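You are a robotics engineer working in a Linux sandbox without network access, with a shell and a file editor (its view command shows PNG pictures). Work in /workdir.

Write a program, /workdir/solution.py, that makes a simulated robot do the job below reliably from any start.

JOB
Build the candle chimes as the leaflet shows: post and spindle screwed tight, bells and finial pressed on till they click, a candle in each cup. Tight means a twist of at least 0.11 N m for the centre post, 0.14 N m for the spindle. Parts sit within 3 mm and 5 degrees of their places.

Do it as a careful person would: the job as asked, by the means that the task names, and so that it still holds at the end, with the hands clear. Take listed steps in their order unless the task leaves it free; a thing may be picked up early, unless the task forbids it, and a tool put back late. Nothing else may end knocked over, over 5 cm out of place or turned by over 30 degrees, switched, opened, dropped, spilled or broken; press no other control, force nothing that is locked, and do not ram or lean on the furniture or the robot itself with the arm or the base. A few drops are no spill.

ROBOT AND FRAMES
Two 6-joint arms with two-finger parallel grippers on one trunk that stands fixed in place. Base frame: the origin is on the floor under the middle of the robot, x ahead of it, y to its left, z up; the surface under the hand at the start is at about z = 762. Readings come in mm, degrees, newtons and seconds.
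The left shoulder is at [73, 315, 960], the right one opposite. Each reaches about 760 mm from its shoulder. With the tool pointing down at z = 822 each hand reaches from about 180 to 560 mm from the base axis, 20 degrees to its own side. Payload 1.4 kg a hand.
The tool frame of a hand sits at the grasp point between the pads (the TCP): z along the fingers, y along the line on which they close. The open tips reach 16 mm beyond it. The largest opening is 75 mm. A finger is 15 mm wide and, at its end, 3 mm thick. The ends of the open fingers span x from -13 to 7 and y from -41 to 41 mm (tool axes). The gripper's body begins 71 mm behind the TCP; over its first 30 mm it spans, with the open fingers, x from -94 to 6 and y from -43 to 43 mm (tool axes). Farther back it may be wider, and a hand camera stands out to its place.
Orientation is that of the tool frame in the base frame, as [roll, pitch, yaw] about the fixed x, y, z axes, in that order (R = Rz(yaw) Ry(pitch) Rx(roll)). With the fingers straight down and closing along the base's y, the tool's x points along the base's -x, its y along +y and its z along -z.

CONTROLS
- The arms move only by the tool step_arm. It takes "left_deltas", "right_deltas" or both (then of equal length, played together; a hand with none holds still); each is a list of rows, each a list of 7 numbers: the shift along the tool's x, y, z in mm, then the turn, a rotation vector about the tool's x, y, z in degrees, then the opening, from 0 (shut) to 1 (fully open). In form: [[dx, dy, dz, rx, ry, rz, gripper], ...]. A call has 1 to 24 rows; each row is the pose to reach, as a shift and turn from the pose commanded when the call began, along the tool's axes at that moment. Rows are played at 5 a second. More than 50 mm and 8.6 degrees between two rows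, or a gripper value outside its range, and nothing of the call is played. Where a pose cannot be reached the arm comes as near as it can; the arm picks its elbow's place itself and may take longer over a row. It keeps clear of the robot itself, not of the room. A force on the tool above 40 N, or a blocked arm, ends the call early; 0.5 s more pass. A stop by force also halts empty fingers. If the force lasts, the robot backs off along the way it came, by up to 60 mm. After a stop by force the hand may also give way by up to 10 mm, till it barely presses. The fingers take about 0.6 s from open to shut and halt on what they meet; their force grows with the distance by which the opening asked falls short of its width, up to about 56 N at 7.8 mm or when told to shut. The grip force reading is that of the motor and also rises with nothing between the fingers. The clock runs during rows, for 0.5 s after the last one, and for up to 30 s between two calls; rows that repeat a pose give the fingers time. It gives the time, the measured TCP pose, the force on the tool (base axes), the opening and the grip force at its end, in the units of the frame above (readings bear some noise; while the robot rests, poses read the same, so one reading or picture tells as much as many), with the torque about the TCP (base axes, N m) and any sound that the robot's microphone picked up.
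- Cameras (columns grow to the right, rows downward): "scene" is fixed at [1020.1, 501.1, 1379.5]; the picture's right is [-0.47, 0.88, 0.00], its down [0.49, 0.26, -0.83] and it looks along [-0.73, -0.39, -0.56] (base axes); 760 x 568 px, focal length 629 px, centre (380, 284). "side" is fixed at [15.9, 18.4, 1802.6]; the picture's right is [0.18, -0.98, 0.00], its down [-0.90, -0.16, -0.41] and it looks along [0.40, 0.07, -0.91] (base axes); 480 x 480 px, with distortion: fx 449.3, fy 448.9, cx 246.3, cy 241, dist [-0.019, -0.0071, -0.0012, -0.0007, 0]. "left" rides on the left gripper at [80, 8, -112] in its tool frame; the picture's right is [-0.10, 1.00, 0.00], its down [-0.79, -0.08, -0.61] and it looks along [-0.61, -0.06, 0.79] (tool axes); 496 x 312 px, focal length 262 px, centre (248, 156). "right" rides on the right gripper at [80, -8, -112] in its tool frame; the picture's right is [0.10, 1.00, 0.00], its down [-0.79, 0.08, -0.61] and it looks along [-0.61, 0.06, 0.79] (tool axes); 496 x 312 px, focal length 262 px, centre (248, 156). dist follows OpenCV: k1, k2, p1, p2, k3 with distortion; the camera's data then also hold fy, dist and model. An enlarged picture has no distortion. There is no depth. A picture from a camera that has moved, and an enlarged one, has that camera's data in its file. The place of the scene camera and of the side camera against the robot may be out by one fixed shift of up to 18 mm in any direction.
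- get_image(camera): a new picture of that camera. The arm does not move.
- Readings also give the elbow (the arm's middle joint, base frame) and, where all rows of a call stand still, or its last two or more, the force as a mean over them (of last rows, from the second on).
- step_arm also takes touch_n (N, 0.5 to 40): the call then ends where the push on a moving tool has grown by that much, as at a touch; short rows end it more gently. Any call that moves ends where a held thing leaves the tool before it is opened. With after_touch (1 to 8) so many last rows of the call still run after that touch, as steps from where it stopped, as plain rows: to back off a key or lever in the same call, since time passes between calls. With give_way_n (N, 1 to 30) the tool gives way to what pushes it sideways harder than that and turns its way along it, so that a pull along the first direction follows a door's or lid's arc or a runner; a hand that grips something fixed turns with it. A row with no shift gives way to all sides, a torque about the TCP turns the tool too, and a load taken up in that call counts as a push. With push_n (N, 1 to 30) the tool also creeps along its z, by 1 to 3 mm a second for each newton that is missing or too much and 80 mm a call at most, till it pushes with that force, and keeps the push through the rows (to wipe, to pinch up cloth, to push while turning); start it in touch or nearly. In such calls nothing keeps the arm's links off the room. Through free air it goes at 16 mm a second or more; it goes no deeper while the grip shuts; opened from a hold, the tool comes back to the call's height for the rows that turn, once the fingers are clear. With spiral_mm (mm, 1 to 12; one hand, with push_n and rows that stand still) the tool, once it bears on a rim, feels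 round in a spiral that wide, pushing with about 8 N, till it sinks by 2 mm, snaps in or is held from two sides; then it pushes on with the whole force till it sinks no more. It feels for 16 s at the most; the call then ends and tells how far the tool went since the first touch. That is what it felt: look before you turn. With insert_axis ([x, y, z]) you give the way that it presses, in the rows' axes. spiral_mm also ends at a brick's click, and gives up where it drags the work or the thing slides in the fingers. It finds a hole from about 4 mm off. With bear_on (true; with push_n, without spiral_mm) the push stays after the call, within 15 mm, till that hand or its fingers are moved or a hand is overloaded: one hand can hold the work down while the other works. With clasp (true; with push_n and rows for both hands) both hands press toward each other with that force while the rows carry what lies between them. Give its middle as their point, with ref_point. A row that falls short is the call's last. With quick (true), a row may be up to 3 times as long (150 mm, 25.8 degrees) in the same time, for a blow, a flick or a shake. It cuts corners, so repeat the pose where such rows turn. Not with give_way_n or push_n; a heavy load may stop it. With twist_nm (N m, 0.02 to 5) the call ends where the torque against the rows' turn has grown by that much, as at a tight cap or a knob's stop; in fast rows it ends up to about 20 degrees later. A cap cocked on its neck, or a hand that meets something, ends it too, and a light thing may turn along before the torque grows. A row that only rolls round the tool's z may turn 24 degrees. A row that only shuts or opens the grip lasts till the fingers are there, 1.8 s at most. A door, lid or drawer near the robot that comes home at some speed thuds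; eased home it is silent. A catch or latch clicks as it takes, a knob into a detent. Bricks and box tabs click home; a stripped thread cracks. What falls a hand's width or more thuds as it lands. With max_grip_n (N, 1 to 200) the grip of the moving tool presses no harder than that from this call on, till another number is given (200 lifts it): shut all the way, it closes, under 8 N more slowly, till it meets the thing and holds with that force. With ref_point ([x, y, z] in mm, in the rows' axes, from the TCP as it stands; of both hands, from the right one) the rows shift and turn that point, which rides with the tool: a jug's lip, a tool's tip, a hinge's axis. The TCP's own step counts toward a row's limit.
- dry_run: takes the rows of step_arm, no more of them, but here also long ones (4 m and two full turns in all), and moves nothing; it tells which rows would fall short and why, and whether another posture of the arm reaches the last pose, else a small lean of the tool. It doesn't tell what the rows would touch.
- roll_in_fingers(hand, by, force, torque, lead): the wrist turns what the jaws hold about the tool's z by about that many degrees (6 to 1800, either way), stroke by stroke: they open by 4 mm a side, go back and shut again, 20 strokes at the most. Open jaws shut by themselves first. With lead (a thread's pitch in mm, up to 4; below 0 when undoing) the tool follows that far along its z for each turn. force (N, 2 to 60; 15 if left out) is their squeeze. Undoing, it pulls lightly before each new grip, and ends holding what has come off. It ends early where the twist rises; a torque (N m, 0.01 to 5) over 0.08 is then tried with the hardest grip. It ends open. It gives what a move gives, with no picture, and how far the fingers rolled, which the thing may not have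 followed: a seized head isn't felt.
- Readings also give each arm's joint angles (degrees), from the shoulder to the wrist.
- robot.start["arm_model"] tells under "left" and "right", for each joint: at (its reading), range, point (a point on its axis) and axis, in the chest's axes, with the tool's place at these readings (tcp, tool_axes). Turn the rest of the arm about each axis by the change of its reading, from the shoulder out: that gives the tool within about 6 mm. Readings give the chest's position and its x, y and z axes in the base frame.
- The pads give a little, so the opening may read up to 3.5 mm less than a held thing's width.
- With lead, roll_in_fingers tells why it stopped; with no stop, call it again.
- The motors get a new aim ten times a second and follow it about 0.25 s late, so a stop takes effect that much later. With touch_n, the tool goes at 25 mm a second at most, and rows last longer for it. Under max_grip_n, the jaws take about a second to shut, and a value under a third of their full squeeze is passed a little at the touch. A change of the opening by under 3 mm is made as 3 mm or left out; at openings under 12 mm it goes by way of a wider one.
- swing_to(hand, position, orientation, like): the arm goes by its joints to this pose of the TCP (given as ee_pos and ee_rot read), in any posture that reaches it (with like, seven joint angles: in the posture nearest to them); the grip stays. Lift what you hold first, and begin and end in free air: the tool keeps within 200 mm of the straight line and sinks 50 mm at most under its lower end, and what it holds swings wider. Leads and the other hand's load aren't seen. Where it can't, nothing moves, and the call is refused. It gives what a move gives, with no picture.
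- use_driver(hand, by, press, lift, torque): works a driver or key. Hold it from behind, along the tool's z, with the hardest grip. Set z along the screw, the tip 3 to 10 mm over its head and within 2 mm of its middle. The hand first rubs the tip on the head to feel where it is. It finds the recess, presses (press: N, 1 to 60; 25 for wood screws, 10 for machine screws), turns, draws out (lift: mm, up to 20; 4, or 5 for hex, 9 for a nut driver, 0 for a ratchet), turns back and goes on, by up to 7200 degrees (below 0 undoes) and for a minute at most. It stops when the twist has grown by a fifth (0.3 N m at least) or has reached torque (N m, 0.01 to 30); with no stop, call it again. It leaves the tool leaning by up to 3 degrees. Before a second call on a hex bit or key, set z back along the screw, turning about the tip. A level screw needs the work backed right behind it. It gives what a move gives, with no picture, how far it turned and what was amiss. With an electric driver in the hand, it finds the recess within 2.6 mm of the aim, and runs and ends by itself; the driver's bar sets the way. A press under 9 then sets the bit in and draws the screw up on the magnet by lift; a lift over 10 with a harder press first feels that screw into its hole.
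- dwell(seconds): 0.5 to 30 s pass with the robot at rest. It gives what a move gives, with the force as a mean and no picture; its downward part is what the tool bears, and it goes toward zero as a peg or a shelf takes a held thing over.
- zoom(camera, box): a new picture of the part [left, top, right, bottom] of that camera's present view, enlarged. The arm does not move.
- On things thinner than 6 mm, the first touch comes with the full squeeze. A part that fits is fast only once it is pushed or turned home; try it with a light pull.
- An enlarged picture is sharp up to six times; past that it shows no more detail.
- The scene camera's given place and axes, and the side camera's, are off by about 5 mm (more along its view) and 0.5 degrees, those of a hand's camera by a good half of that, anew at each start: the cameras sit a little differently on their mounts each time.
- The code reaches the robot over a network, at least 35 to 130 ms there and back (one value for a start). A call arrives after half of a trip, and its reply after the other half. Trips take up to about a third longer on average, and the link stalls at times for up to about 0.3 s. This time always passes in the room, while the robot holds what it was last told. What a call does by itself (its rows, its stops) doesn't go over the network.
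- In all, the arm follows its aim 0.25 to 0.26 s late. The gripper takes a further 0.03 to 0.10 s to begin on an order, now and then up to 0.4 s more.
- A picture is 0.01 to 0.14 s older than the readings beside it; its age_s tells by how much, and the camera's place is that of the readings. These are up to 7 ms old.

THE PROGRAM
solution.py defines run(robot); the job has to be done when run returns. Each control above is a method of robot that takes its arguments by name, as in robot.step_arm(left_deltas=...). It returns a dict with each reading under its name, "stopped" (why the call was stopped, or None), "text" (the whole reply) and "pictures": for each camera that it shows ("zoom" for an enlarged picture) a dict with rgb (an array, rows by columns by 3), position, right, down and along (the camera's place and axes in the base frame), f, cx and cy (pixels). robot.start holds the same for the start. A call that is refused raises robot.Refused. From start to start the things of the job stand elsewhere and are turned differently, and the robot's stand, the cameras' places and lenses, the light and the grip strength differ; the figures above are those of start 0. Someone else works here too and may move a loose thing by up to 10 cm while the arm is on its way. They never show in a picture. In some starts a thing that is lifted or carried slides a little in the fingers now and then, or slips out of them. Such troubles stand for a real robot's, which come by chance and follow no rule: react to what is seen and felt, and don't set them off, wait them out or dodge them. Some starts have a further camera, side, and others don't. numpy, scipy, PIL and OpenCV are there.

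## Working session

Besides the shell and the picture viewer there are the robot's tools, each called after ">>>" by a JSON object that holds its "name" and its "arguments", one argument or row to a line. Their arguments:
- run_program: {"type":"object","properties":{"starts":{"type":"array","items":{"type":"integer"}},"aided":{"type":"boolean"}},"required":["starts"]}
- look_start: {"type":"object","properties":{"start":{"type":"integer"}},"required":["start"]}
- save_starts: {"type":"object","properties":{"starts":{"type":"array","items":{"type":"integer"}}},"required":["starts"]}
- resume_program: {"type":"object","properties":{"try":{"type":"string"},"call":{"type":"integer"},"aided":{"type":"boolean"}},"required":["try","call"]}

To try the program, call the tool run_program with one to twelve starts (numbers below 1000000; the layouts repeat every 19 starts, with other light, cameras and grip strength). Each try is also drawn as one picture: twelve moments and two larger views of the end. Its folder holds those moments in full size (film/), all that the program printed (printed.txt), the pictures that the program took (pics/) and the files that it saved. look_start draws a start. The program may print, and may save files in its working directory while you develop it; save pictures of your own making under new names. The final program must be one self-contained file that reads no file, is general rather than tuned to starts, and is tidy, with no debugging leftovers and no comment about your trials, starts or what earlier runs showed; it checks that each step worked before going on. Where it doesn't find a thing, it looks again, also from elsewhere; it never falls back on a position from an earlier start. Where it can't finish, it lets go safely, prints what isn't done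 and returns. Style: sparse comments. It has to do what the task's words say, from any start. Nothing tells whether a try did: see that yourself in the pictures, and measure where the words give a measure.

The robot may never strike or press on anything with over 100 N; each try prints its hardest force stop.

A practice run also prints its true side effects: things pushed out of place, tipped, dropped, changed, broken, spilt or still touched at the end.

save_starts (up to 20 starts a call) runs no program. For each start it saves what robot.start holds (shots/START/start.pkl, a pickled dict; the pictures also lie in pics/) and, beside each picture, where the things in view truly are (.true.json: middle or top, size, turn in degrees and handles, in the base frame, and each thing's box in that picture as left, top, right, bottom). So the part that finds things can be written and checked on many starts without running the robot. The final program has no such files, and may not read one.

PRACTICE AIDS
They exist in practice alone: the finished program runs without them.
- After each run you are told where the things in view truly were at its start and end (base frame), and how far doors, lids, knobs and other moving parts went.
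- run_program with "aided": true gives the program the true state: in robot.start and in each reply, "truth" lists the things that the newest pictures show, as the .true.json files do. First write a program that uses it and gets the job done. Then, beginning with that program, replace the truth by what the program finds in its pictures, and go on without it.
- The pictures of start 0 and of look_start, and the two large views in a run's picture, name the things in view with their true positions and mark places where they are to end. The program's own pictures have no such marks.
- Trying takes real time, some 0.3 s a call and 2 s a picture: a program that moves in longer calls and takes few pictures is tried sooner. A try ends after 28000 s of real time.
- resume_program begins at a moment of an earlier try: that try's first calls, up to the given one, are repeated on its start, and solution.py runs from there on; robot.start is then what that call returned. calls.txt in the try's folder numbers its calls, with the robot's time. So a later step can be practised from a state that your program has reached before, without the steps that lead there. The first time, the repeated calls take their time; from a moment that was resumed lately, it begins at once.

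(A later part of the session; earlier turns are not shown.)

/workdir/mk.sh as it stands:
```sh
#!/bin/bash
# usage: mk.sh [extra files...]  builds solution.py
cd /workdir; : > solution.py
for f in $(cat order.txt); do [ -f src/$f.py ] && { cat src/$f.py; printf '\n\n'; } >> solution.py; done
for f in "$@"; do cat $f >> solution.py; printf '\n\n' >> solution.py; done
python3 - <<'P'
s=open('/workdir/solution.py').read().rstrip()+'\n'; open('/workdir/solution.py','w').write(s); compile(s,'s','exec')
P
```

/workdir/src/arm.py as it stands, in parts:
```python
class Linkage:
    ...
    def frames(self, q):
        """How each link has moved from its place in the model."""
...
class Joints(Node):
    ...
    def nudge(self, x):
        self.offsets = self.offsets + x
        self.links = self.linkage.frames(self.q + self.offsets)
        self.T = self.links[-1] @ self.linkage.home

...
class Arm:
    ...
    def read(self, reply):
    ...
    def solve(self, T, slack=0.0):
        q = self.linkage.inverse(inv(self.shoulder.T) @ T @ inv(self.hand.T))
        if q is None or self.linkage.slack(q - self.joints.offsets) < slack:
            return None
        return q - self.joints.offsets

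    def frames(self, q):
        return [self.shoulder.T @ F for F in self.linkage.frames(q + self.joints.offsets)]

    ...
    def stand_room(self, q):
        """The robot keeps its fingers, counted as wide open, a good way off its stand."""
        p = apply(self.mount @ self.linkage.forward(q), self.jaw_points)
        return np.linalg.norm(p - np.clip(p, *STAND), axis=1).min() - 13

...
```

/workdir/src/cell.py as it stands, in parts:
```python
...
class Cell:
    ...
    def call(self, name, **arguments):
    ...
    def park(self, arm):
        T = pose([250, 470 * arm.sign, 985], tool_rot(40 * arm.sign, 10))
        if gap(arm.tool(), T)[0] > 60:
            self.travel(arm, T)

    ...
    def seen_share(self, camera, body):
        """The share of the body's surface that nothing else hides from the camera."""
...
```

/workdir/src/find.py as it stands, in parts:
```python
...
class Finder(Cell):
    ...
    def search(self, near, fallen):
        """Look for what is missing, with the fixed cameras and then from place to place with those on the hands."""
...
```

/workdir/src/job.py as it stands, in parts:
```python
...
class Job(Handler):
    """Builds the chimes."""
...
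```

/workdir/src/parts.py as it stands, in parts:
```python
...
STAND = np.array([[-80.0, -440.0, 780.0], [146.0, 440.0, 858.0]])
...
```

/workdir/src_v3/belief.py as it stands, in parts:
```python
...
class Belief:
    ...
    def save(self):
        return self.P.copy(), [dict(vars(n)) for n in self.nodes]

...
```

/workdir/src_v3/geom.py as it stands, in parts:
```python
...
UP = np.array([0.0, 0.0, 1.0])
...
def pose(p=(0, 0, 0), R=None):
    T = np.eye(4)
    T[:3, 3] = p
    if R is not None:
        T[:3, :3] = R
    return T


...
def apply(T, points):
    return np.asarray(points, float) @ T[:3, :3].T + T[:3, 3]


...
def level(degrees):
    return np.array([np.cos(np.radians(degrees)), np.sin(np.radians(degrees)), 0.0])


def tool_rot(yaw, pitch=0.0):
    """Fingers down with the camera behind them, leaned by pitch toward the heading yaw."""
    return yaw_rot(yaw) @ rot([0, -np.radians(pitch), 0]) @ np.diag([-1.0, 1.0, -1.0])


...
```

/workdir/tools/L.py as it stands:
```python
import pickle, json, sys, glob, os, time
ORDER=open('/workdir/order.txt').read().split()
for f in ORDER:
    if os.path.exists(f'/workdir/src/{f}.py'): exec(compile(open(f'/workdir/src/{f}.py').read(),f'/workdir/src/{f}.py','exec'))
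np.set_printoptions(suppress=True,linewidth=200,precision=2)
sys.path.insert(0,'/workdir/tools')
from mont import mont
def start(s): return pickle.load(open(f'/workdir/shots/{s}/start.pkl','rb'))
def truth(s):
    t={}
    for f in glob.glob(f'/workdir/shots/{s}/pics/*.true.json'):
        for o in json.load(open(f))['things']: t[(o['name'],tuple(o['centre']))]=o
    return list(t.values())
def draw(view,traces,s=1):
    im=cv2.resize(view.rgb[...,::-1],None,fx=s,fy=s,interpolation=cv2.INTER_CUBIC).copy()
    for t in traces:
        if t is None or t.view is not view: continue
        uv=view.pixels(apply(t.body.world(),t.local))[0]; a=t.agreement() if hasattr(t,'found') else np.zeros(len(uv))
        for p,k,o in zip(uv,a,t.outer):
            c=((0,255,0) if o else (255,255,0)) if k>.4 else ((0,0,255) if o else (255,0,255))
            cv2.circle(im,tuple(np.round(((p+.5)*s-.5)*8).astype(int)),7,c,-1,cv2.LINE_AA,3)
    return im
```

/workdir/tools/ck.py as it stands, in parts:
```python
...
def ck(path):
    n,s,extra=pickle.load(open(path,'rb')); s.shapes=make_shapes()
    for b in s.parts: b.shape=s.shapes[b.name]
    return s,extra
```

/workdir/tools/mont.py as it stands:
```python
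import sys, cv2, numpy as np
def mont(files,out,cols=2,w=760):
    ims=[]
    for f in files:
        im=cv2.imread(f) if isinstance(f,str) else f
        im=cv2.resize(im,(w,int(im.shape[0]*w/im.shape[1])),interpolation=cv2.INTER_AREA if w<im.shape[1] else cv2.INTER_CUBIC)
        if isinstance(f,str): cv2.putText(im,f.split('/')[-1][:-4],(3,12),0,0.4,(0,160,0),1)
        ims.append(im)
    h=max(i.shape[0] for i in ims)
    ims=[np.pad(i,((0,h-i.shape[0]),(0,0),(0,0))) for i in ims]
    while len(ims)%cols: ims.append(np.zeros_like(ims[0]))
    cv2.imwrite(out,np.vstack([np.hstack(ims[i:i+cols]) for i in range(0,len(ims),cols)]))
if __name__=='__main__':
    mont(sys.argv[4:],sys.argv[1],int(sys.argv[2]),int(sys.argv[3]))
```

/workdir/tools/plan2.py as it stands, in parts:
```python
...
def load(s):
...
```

View /tmp/m.png

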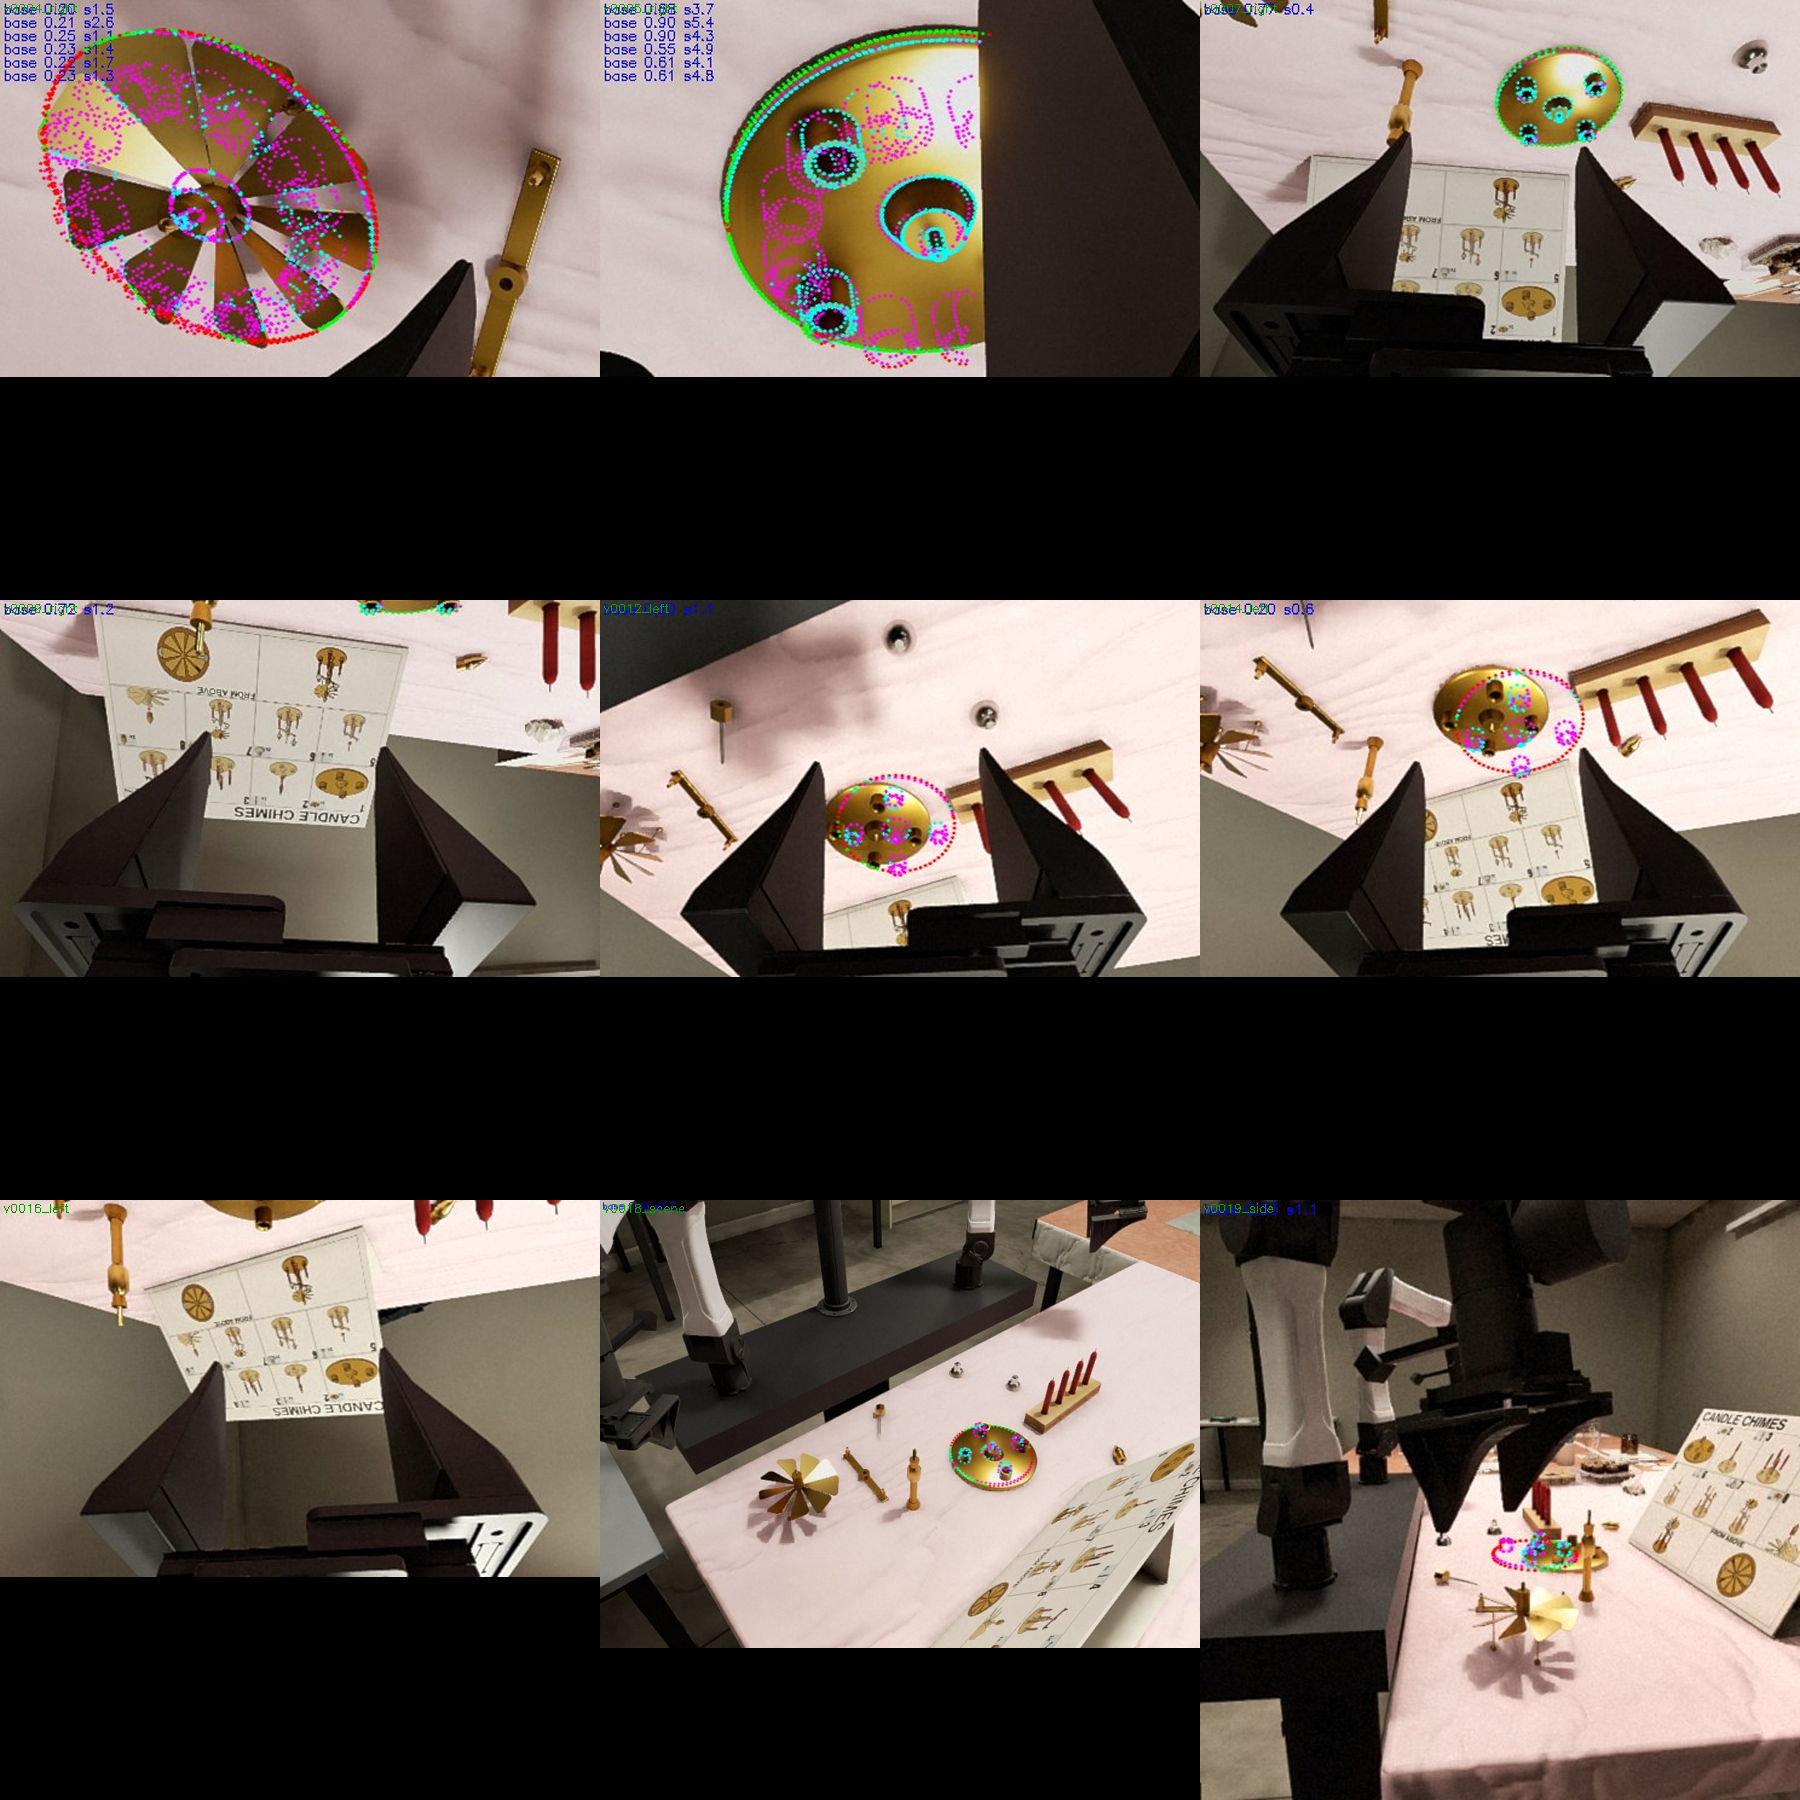

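```bash
cd /workdir; cat tools/ck.py; export OMP_NUM_THREADS=1; python3 - <<'E'
import sys; sys.path.insert(0,'tools')
exec(open('tools/ck.py').read())
for s in range(19):
    j=ck(f'cks/{s}.pkl')
    j=j if hasattr(j,'arms') else j[1]
    print(s,[np.degrees(a.joints.offsets).round(1) for a in j.arms],[ (c,round(j.seen_share(c,j.base),2)) for c in j.fixed])
E
```

```text
exec(open('/workdir/tools/L.py').read())
import types
_mod=types.ModuleType('devmod'); sys.modules['devmod']=_mod
for k,v in list(globals().items()):
    if isinstance(v,type): setattr(_mod,k,v)
def ck(path):
    n,s,extra=pickle.load(open(path,'rb')); s.shapes=make_shapes()
    for b in s.parts: b.shape=s.shapes[b.name]
    return s,extraTraceback (most recent call last):
  File "<stdin>", line 6, in <module>
AttributeError: 'tuple' object has no attribute 'arms'
```

```bash
cd /workdir; export OMP_NUM_THREADS=1; python3 - <<'E'
exec(open('tools/ck.py').read())
for s in range(19):
    j=ck(f'cks/{s}.pkl')[0]
    for a in j.arms:
        q=a.solve(pose([250, 470 * a.sign, 985], tool_rot(40 * a.sign, 10))); a.joints.q=q; a.joints.nudge(np.zeros(6))
        for k,l in a.links.items(): l.T=a.joints.links[k]
    print(s,*[np.degrees(a.joints.offsets).round(1) for a in j.arms],[ (c,round(j.seen_share(c,j.base),2)) for c in j.fixed])
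E
```

```text
0 [ 0.5 -0.1  0.5 -0.5  1.7  0.5] [ 0.1  0.1  0.6 -0.3  0.9  2. ] [('scene', 1.0), ('side', 1.0)]
1 [ 0.7 -0.5  1.  -0.8  2.1 -0.3] [-0.1  0.6 -0.2  1.   0.6 -0.5] [('scene', 1.0), ('side', 1.0)]
2 [-0.4 -0.1  0.8 -0.7 -1.8 -1.5] [ 1.7  0.2 -0.2 -1.6  2.6 -2.6] [('scene', 1.0), ('side', 0.88)]
3 [ 0.1 -0.4  0.1 -2.8 -2.5 -1.1] [-2.8  2.2 -1.4  6.   1.7 -1.9] [('scene', 1.0), ('side', 0.0)]
4 [ 0.9 -0.3  0.2 -0.6  1.8  1.1] [-0.2  0.   0.4  0.5  0.4 -3. ] [('scene', 0.98), ('side', 0.07)]
5 [-0.6 -0.7  1.3 -1.  -1.3 -1.4] [-0.2  0.1  0.1  0.6 -0.5  3.7] [('scene', 1.0), ('side', 1.0)]
6 [ 1.3 -0.4  0.1 -3.4  2.6 -1.8] [-0.5  0.6 -0.5 -1.3 -0.7 -3.4] [('scene', 0.45), ('side', 1.0)]
7 [-0.9 -0.   1.3  0.2 -2.9  0.8] [ 0.2 -0.1  0.8  0.   0.4  0.1] [('scene', 1.0), ('side', 1.0)]
8 [-1.3  0.7 -1.2  0.5 -1.5 -3.4] [-0.8 -0.3 -0.5 -3.  -1.7  1.7] [('scene', 1.0), ('side', 0.69)]
9 [-0.7  0.   0.   0.7  0.2 -2.4] [ 0.3 -0.6  0.9 -2.1 -0.4  4.9] [('scene', 1.0), ('side', 1.0)]
10 [ 0.5 -1.6  2.7 -1.9  0.3  1.1] [-0.2  1.   0.4  3.1 -2.   1.6] [('scene', 1.0), ('side', 0.88)]
11 [-0.7  0.3  0.2  1.4  0.5 -2. ] [ 0.9 -0.1  0.4 -1.9  0.4 -1.3] [('scene', 1.0), ('side', 0.9)]
12 [-0.8 -0.   0.6  1.5 -1.2 -1.2] [-0.3 -0.1  0.5  1.3 -1.   1.8] [('scene', 0.41), ('side', 1.0)]
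13 [-1.2  0.2  0.4  3.5 -2.2 -8.6] [ 0.  -0.1  0.7  1.5  1.1  5.6] [('scene', 1.0), ('side', 1.0)]
14 [-1.3  0.3  0.2  1.3  2.4 -1.7] [ 1.7 -0.5  0.9 -6.6 -0.4  1.6] [('scene', 1.0), ('side', 1.0)]
15 [-0.5 -0.5  1.   0.2  1.1  8.4] [ 0.1 -0.   0.7 -0.8  0.1 -0.4] [('scene', 1.0), ('side', 1.0)]
16 [ 0.4 -0.1  0.5  0.8  0.7 -3.8] [-0.4  0.3  0.2  1.4 -1.1 -1.9] [('scene', 1.0), ('side', 1.0)]
17 [-0.2  0.4  0.2  0.8  1.   1.3] [ 0.6 -0.2  0.7 -1.2  1.3 -1.8] [('scene', 1.0), ('side', 1.0)]
18 [-0.8  0.4  0.1  1.8 -0.8  0.5] [ 0.5 -0.1  0.5 -0.2  1.  -3. ] [('scene', 1.0), ('side', 1.0)]
```

```bash
cd /workdir; cat > exp/selfc.py <<'E'
def run(robot):
    import pickle
    job=Job(robot); rng=np.random.default_rng(1); out=[]
    for arm in job.arms[::-1]: job.park(arm)
    for arm in job.arms:
        n=0
        while n<450:
            az=rng.uniform(-100,35)*arm.sign; r=rng.uniform(100,270); z=rng.uniform(785,1080)
            p=arm.mount[:3,3]*[1,1,0]+level(az)*r+UP*z
            T=pose(p,tool_rot(az+rng.uniform(-1,1)*rng.choice([40,120]),rng.uniform(-35,60)))
            q=arm.solve(T,3)
            if q is None or arm.stand_room(q)<3: continue
            rows=job.rows(arm,np.linspace(arm.aimed,q,7)[1:])
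            t=job.call('dry_run',**{arm.name+'_deltas':rows})['text']
            short=re.search(r"fall short: ([^(]*)",t)
            out.append((arm.name,q,not short or '6' not in short.group(1),t[:300])); n+=1
    pickle.dump(out,open('selfc.pkl','wb'))
E
./mk.sh exp/selfc.py
```

```text
(no output)
```

>>> {"name": "run_program", "arguments": {
  "starts": [11]
}}

```text
start 11: the program ran to its end; ended at 58 s after 902 calls; force stops 0; side effects: none; picture: runs/027_start11/film.png
truly, at the start (base frame, mm): chime base middle [303.0, 69.0, 779.0], turned 87.0 degrees; chime candle middle [380.0, 358.0, 818.0], turned -90.0 degrees; chime candle middle [380.0, 313.0, 818.0], turned -90.0 degrees; chime candle middle [380.0, 268.0, 818.0], turned -90.0 degrees; chime candle middle [380.0, 223.0, 818.0], turned -90.0 degrees; bell arm middle [202.0, -241.0, 775.0], turned -100.0 degrees; vane wheel middle [335.0, -252.0, 806.0], turned 162.0 degrees; centre post middle [269.0, -97.0, 830.0], turned -62.0 degrees; spindle middle [176.0, -49.0, 773.0], turned -147.0 degrees; bell middle [232.0, 199.0, 777.0], turned -149.0 degrees; bell middle [219.0, 347.0, 777.0], turned -105.0 degrees; flame finial middle [453.0, 270.0, 771.0], turned 84.0 degrees; candle rack middle [380.0, 290.0, 775.0], turned -90.0 degrees; leaflet middle [585.0, -163.0, 895.0], turned -73.0 degrees
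truly, at the end (base frame, mm): chime base middle [303.0, 69.0, 779.0], turned 87.0 degrees; chime candle middle [380.0, 358.0, 818.0], turned -90.0 degrees; chime candle middle [380.0, 313.0, 818.0], turned -90.0 degrees; chime candle middle [380.0, 268.0, 818.0], turned -90.0 degrees; chime candle middle [380.0, 223.0, 818.0], turned -90.0 degrees; bell arm middle [202.0, -241.0, 775.0], turned -100.0 degrees; vane wheel middle [335.0, -252.0, 806.0], turned 162.0 degrees; centre post middle [269.0, -97.0, 830.0], turned -62.0 degrees; spindle middle [176.0, -49.0, 773.0], turned -147.0 degrees; bell middle [232.0, 199.0, 777.0], turned -149.0 degrees; bell middle [219.0, 347.0, 777.0], turned -105.0 degrees; flame finial middle [453.0, 270.0, 771.0], turned 84.0 degrees; candle rack middle [380.0, 290.0, 775.0], turned -90.0 degrees; travel candle middle [-30.0, -570.0, 758.0], turned -168.0 degrees; tea light box middle [-20.0, -670.0, 757.0], turned 178.0 degrees
```

```bash
cd /workdir; cat > tools/selfc.py <<'E'
exec(open('tools/L.py').read())
D=pickle.load(open('runs/027_start11/selfc.pkl','rb'))
class R: start=start(11); Refused=Exception
job=Job(R)
why=collections.Counter((ok,re.sub(r'[-\d.]+','',t)[:110]) for _,q,ok,t in D)
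for k,v in why.most_common(12): print(v,k)
def seg(P,a,b):
    t=np.clip((P-a)@(b-a)/((b-a)@(b-a)),0,1); return np.linalg.norm(P-a-t[:,None]*(b-a),axis=1).min()
X=[]
for name,q,ok,t in D:
    if not ok and 'body' not in t: continue
    arm=job.arms[name=='right']; F=arm.linkage.frames(q); T=F[-1]@arm.linkage.home; p=arm.linkage.points
    cam=apply(T,[[88,8*arm.sign,-123]]); palm=apply(T,arm.hand.shape.cloud); jaw=apply(T,arm.jaw_points)
    s,e=apply(F[1],p[1]),apply(F[1],p[2]); lo=np.array([0,0,-102.])
    X.append([ok,seg(cam,lo,np.zeros(3)),seg(cam,s,e),seg(palm,lo,np.zeros(3)),seg(palm,s,e),seg(jaw,lo,np.zeros(3)),seg(jaw,s,e),*np.degrees(q),*cam[0]])
X=np.array(X); np.save('/tmp/X.npy',X)
print(len(X),X[:,0].mean(), job.arms[0].linkage.points)
for k,n in enumerate('cam-col cam-up palm-col palm-up jaw-col jaw-up'.split(),1):
    print(n,'ok min',np.sort(X[X[:,0]==1,k])[:5],'bad below',(X[X[:,0]==0,k]<X[X[:,0]==1,k].min()).sum(),'of',(X[:,0]==0).sum())
E
python3 tools/selfc.py
```

```text
750 (True, 'every row is in reach')
37 (False, "left hand would fall short: row  (row : the arm would meet the robot's body; short by  mm and  degrees; no cle")
33 (False, "right hand would fall short: row  (row : the arm would meet the robot's body; short by  mm and  degrees; no cl")
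28 (False, "left hand would fall short: row ,  (row : the arm would meet the robot's body; short by  mm and  degrees; no c")
20 (False, "right hand would fall short: row ,  (row : the arm would meet the robot's body; short by  mm and  degrees; no ")
7 (False, 'left hand would fall short: row  (row : joint  at its end ( is at the shoulder); short by  mm and  degrees; an')
5 (False, 'right hand would fall short: row  (row : joint  at its end ( is at the shoulder); short by  mm and  degrees; a')
4 (False, "left hand would fall short: row , ,  (row : the arm would meet the robot's body; short by  mm and  degrees; no")
4 (False, 'left hand would fall short: row  (row : joint  at its end ( is at the shoulder); short by  mm and  degrees; no')
4 (False, "right hand would fall short: row , ,  (row : the arm would meet the robot's body; short by  mm and  degrees; n")
4 (False, 'right hand would fall short: row ,  (row : joint  at its end ( is at the shoulder); short by  mm and  degrees;')
1 (False, 'left hand would fall short: row ,  (row : joint  at its end ( is at the shoulder); short by  mm and  degrees; ')
877 0.855188141391106 [[  0.    0.    0. ]
 [ 19.4  -4.8  40.9]
 [ 66.  -16.2 300.5]
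 [309.3 -76.1 329.2]
 [348.2 -85.6 255.5]
 [310.  -76.3 219.9]]
cam-col ok min [55.43 75.62 81.06 83.83 84.54] bad below 9 of 127
cam-up ok min [50.84 51.65 54.62 57.37 57.47] bad below 51 of 127
palm-col ok min [35.17 48.99 55.9  56.64 57.67] bad below 12 of 127
palm-up ok min [22.76 24.5  27.09 28.49 29.26] bad below 47 of 127
jaw-col ok min [71.09 71.48 72.07 81.33 82.  ] bad below 11 of 127
jaw-up ok min [55.26 56.23 56.75 57.22 58.63] bad below 13 of 127
```

```bash
cd /workdir; cat >> tools/selfc.py <<'E'
print(job.arms[0].mount[:3,3])
rows=[]
for name,q,ok,t in D:
    if not ok and 'body' not in t: continue
    arm=job.arms[name=='right']; F=arm.linkage.frames(q); T=F[-1]@arm.linkage.home; p=arm.linkage.points
    rows.append((ok,T,apply(F[1],p[1]),apply(F[1],p[2]),arm.sign))
ok=np.array([r[0] for r in rows]); Ts=np.array([r[1] for r in rows]); S=np.array([r[2] for r in rows]); E=np.array([r[3] for r in rows]); sg=np.array([r[4] for r in rows])
def sd(P,a,b):
    t=np.clip(((P-a)*(b-a)).sum(-1)/((b-a)**2).sum(-1),0,1); return np.linalg.norm(P-a-t[...,None]*(b-a),axis=-1)
def pt(v): return np.einsum('nij,nj->ni',Ts[:,:3,:3],np.c_[np.full(len(sg),v[0]),v[1]*sg,np.full(len(sg),v[2])])+Ts[:,:3,3]
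lo=np.array([0,0,-102.])
for v in ([88,8,-123],[-45,0,-80],[0,0,-10],[-45,0,-150]):
    P=pt(v); d=np.minimum(sd(P,lo,np.zeros(3)),sd(P,S,E))
    print(v,np.sort(d[ok])[:8],(d[~ok]<np.sort(d[ok])[2]).sum())
for rc,rp,rt in itertools.product((55,62,70,78),(80,95,110),(80,95,110)):
    m=np.min([np.minimum(sd(pt(v),lo,np.zeros(3)),sd(pt(v),S,E))-r for v,r in (([88,8,-123],rc),([-45,0,-80],rp),([0,0,-10],rt))],0)
    print(rc,rp,rt,'missed',((m>0)&~ok).sum(),'false',((m<0)&ok).sum(),end=' | ')
im=np.full((700,1400,3),255,np.uint8)
for k,v in enumerate(([88,8,-123],[0,0,0])):
    P=pt(v)
    for p,o,s in zip(P,ok,S):
        r=np.hypot(*p[:2]); cv2.circle(im,(int(50+700*k+r*2),int(400-p[2]*2)),3,(0,160,0) if o else (0,0,255),-1)
    cv2.circle(im,(50+700*k,400),5,(0,0,0),-1)
cv2.imwrite('/tmp/m.png',im)
E
python3 tools/selfc.py | tail -8
```

```text
jaw-col ok min [71.09 71.48 72.07 81.33 82.  ] bad below 11 of 127
jaw-up ok min [55.26 56.23 56.75 57.22 58.63] bad below 13 of 127
[ 60.  300.  918.9]
[88, 8, -123] [50.84 51.65 54.62 55.43 57.37 57.47 60.16 60.35] 67
[-45, 0, -80] [109.9  119.49 123.   125.26 132.5  134.97 135.67 135.93] 26
[0, 0, -10] [79.39 83.05 83.35 84.48 89.16 89.29 89.41 90.11] 2
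[-45, 0, -150] [105.61 109.99 137.67 140.3  140.81 141.72 142.33 144.05] 25
55 80 80 missed 58 false 4 | 55 80 95 missed 55 false 17 | 55 80 110 missed 48 false 28 | 55 95 80 missed 53 false 4 | 55 95 95 missed 51 false 17 | 55 95 110 missed 46 false 28 | 55 110 80 missed 52 false 5 | 55 110 95 missed 50 false 18 | 55 110 110 missed 46 false 29 | 62 80 80 missed 38 false 10 | 62 80 95 missed 36 false 21 | 62 80 110 missed 29 false 31 | 62 95 80 missed 34 false 10 | 62 95 95 missed 33 false 21 | 62 95 110 missed 28 false 31 | 62 110 80 missed 33 false 11 | 62 110 95 missed 32 false 22 | 62 110 110 missed 28 false 32 | 70 80 80 missed 31 false 32 | 70 80 95 missed 29 false 40 | 70 80 110 missed 22 false 48 | 70 95 80 missed 28 false 32 | 70 95 95 missed 27 false 40 | 70 95 110 missed 22 false 48 | 70 110 80 missed 27 false 33 | 70 110 95 missed 26 false 41 | 70 110 110 missed 22 false 49 | 78 80 80 missed 28 false 61 | 78 80 95 missed 27 false 65 | 78 80 110 missed 20 false 72 | 78 95 80 missed 26 false 61 | 78 95 95 missed 25 false 65 | 78 95 110 missed 20 false 72 | 78 110 80 missed 25 false 62 | 78 110 95 missed 24 false 66 | 78 110 110 missed 20 false 73 | 
```

View /tmp/m.png

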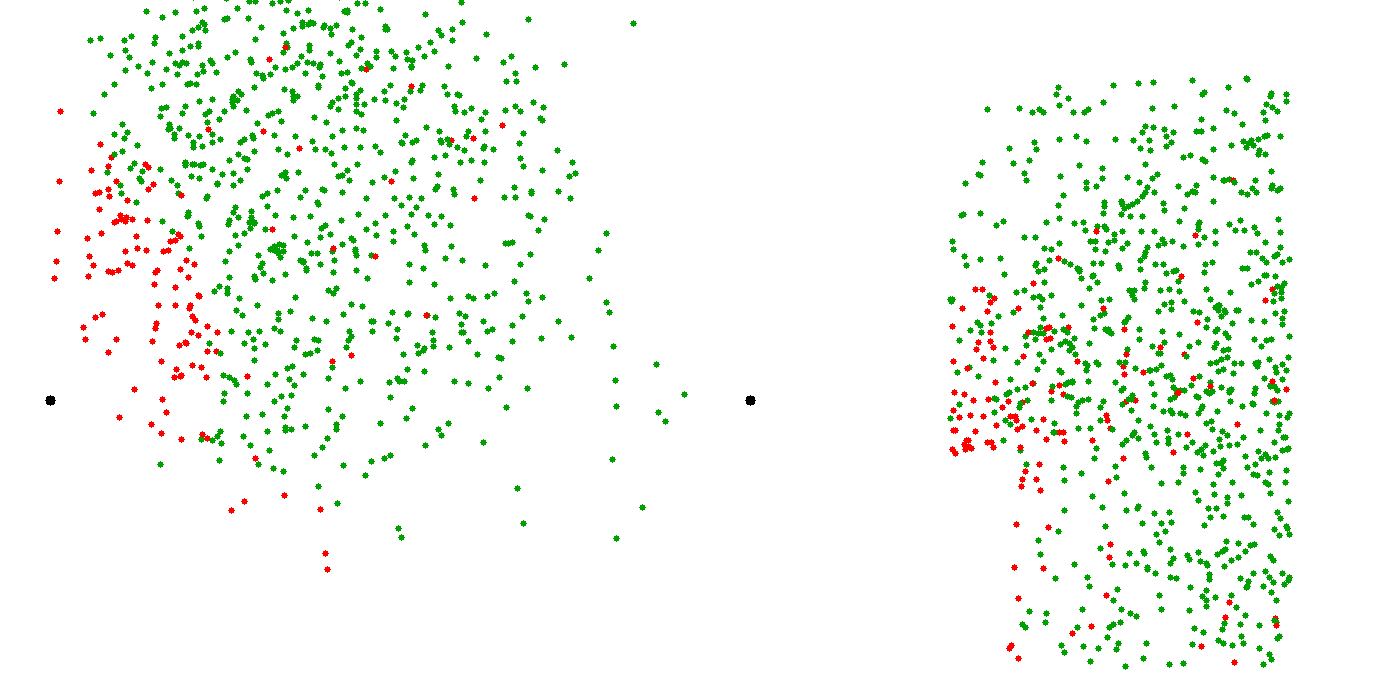

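```bash
cd /workdir; cat > tools/selfc2.py <<'E'
exec(open('tools/selfc.py').read().split("for v in ([88")[0].replace('print(','(lambda *a:0)('))
M=np.array([[60,300*s,918.9] for s in sg])
cam=pt([88,8,-123]); palm=pt([-45,0,-80]); tip=pt([0,0,-10]); mot=pt([-45,0,-170])
box=lambda P: np.linalg.norm(P+M-np.clip(P+M,*STAND),axis=1)
trunk=lambda P: np.hypot(*(P+M)[:,:2].T)
F=dict(camup=sd(cam,S,E),camsh=np.linalg.norm(cam-S,axis=1),camcol=sd(cam,lo*.6,lo*0),cambox=box(cam),palmup=sd(palm,S,E),motup=sd(mot,S,E),tipup=np.minimum(sd(tip,S,E),sd(tip,lo*.6,0*lo)),camtr=trunk(cam),palmtr=trunk(palm),tiptr=trunk(tip),mottr=trunk(mot))
for k,v in F.items(): print(k,np.sort(v[ok])[:6].round(),((v<np.sort(v[ok])[0])&~ok).sum())
m=np.min([F['camup']-62,F['camsh']-72,F['cambox']-40,F['palmup']-120,F['motup']-125,F['tipup']-82],0)
print('missed',((m>0)&~ok).sum(),'false',((m<0)&ok).sum())
print(list(F))
for i in np.flatnonzero((m>0)&~ok): print([int(v[i]) for v in F.values()],(Ts[i,:3,3]+M[i]).round())
E
python3 tools/selfc2.py
```

```text
camup [51. 52. 55. 57. 57. 60.] 51
camsh [61. 63. 64. 64. 65. 68.] 58
camcol [55. 76. 81. 84. 85. 85.] 9
cambox [17. 26. 29. 29. 31. 35.] 5
palmup [110. 119. 123. 125. 133. 135.] 13
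motup [110. 113. 133. 134. 136. 137.] 7
tipup [79. 83. 83. 84. 89. 89.] 0
camtr [ 63.  66.  72.  77.  98. 100.] 0
palmtr [58. 64. 66. 68. 80. 81.] 7
tiptr [64. 66. 67. 68. 72. 77.] 5
mottr [70. 71. 75. 77. 83. 87.] 7
missed 15 false 30
['camup', 'camsh', 'camcol', 'cambox', 'palmup', 'motup', 'tipup', 'camtr', 'palmtr', 'tiptr', 'mottr']
[166, 199, 239, 217, 268, 259, 236, 180, 51, 78, 62] [ 65.  42. 969.]
[137, 186, 229, 226, 274, 262, 239, 150, 23, 50, 30] [ 27.  41. 974.]
[151, 166, 202, 170, 274, 259, 248, 142, 27, 40, 31] [ 18.  35. 924.]
[87, 87, 78, 41, 174, 139, 176, 383, 445, 437, 424] [219. 381. 821.]
[136, 227, 264, 198, 259, 254, 221, 84, 20, 58, 57] [ 20.  60. 907.]
[157, 231, 274, 279, 260, 255, 225, 164, 36, 65, 46] [  18.   62. 1029.]
[173, 202, 238, 190, 270, 259, 241, 150, 18, 59, 20] [ 44.  39. 928.]
[137, 137, 152, 104, 197, 187, 176, 350, 464, 413, 478] [ 224. -346.  805.]
[196, 203, 235, 161, 259, 250, 242, 130, 53, 49, 48] [ 28. -40. 919.]
[134, 134, 160, 143, 128, 158, 121, 402, 278, 295, 300] [ 177. -234.  904.]
[169, 169, 192, 102, 209, 208, 209, 151, 102, 105, 106] [ 81. -71. 926.]
[110, 170, 211, 237, 144, 188, 99, 216, 143, 206, 112] [  90. -191.  944.]
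[110, 135, 171, 196, 123, 165, 97, 346, 241, 295, 220] [ 155. -255.  910.]
[74, 113, 156, 196, 166, 199, 114, 237, 121, 178, 103] [  46. -174.  915.]
[207, 214, 248, 191, 224, 234, 203, 159, 82, 83, 84] [ 26. -79. 958.]
```

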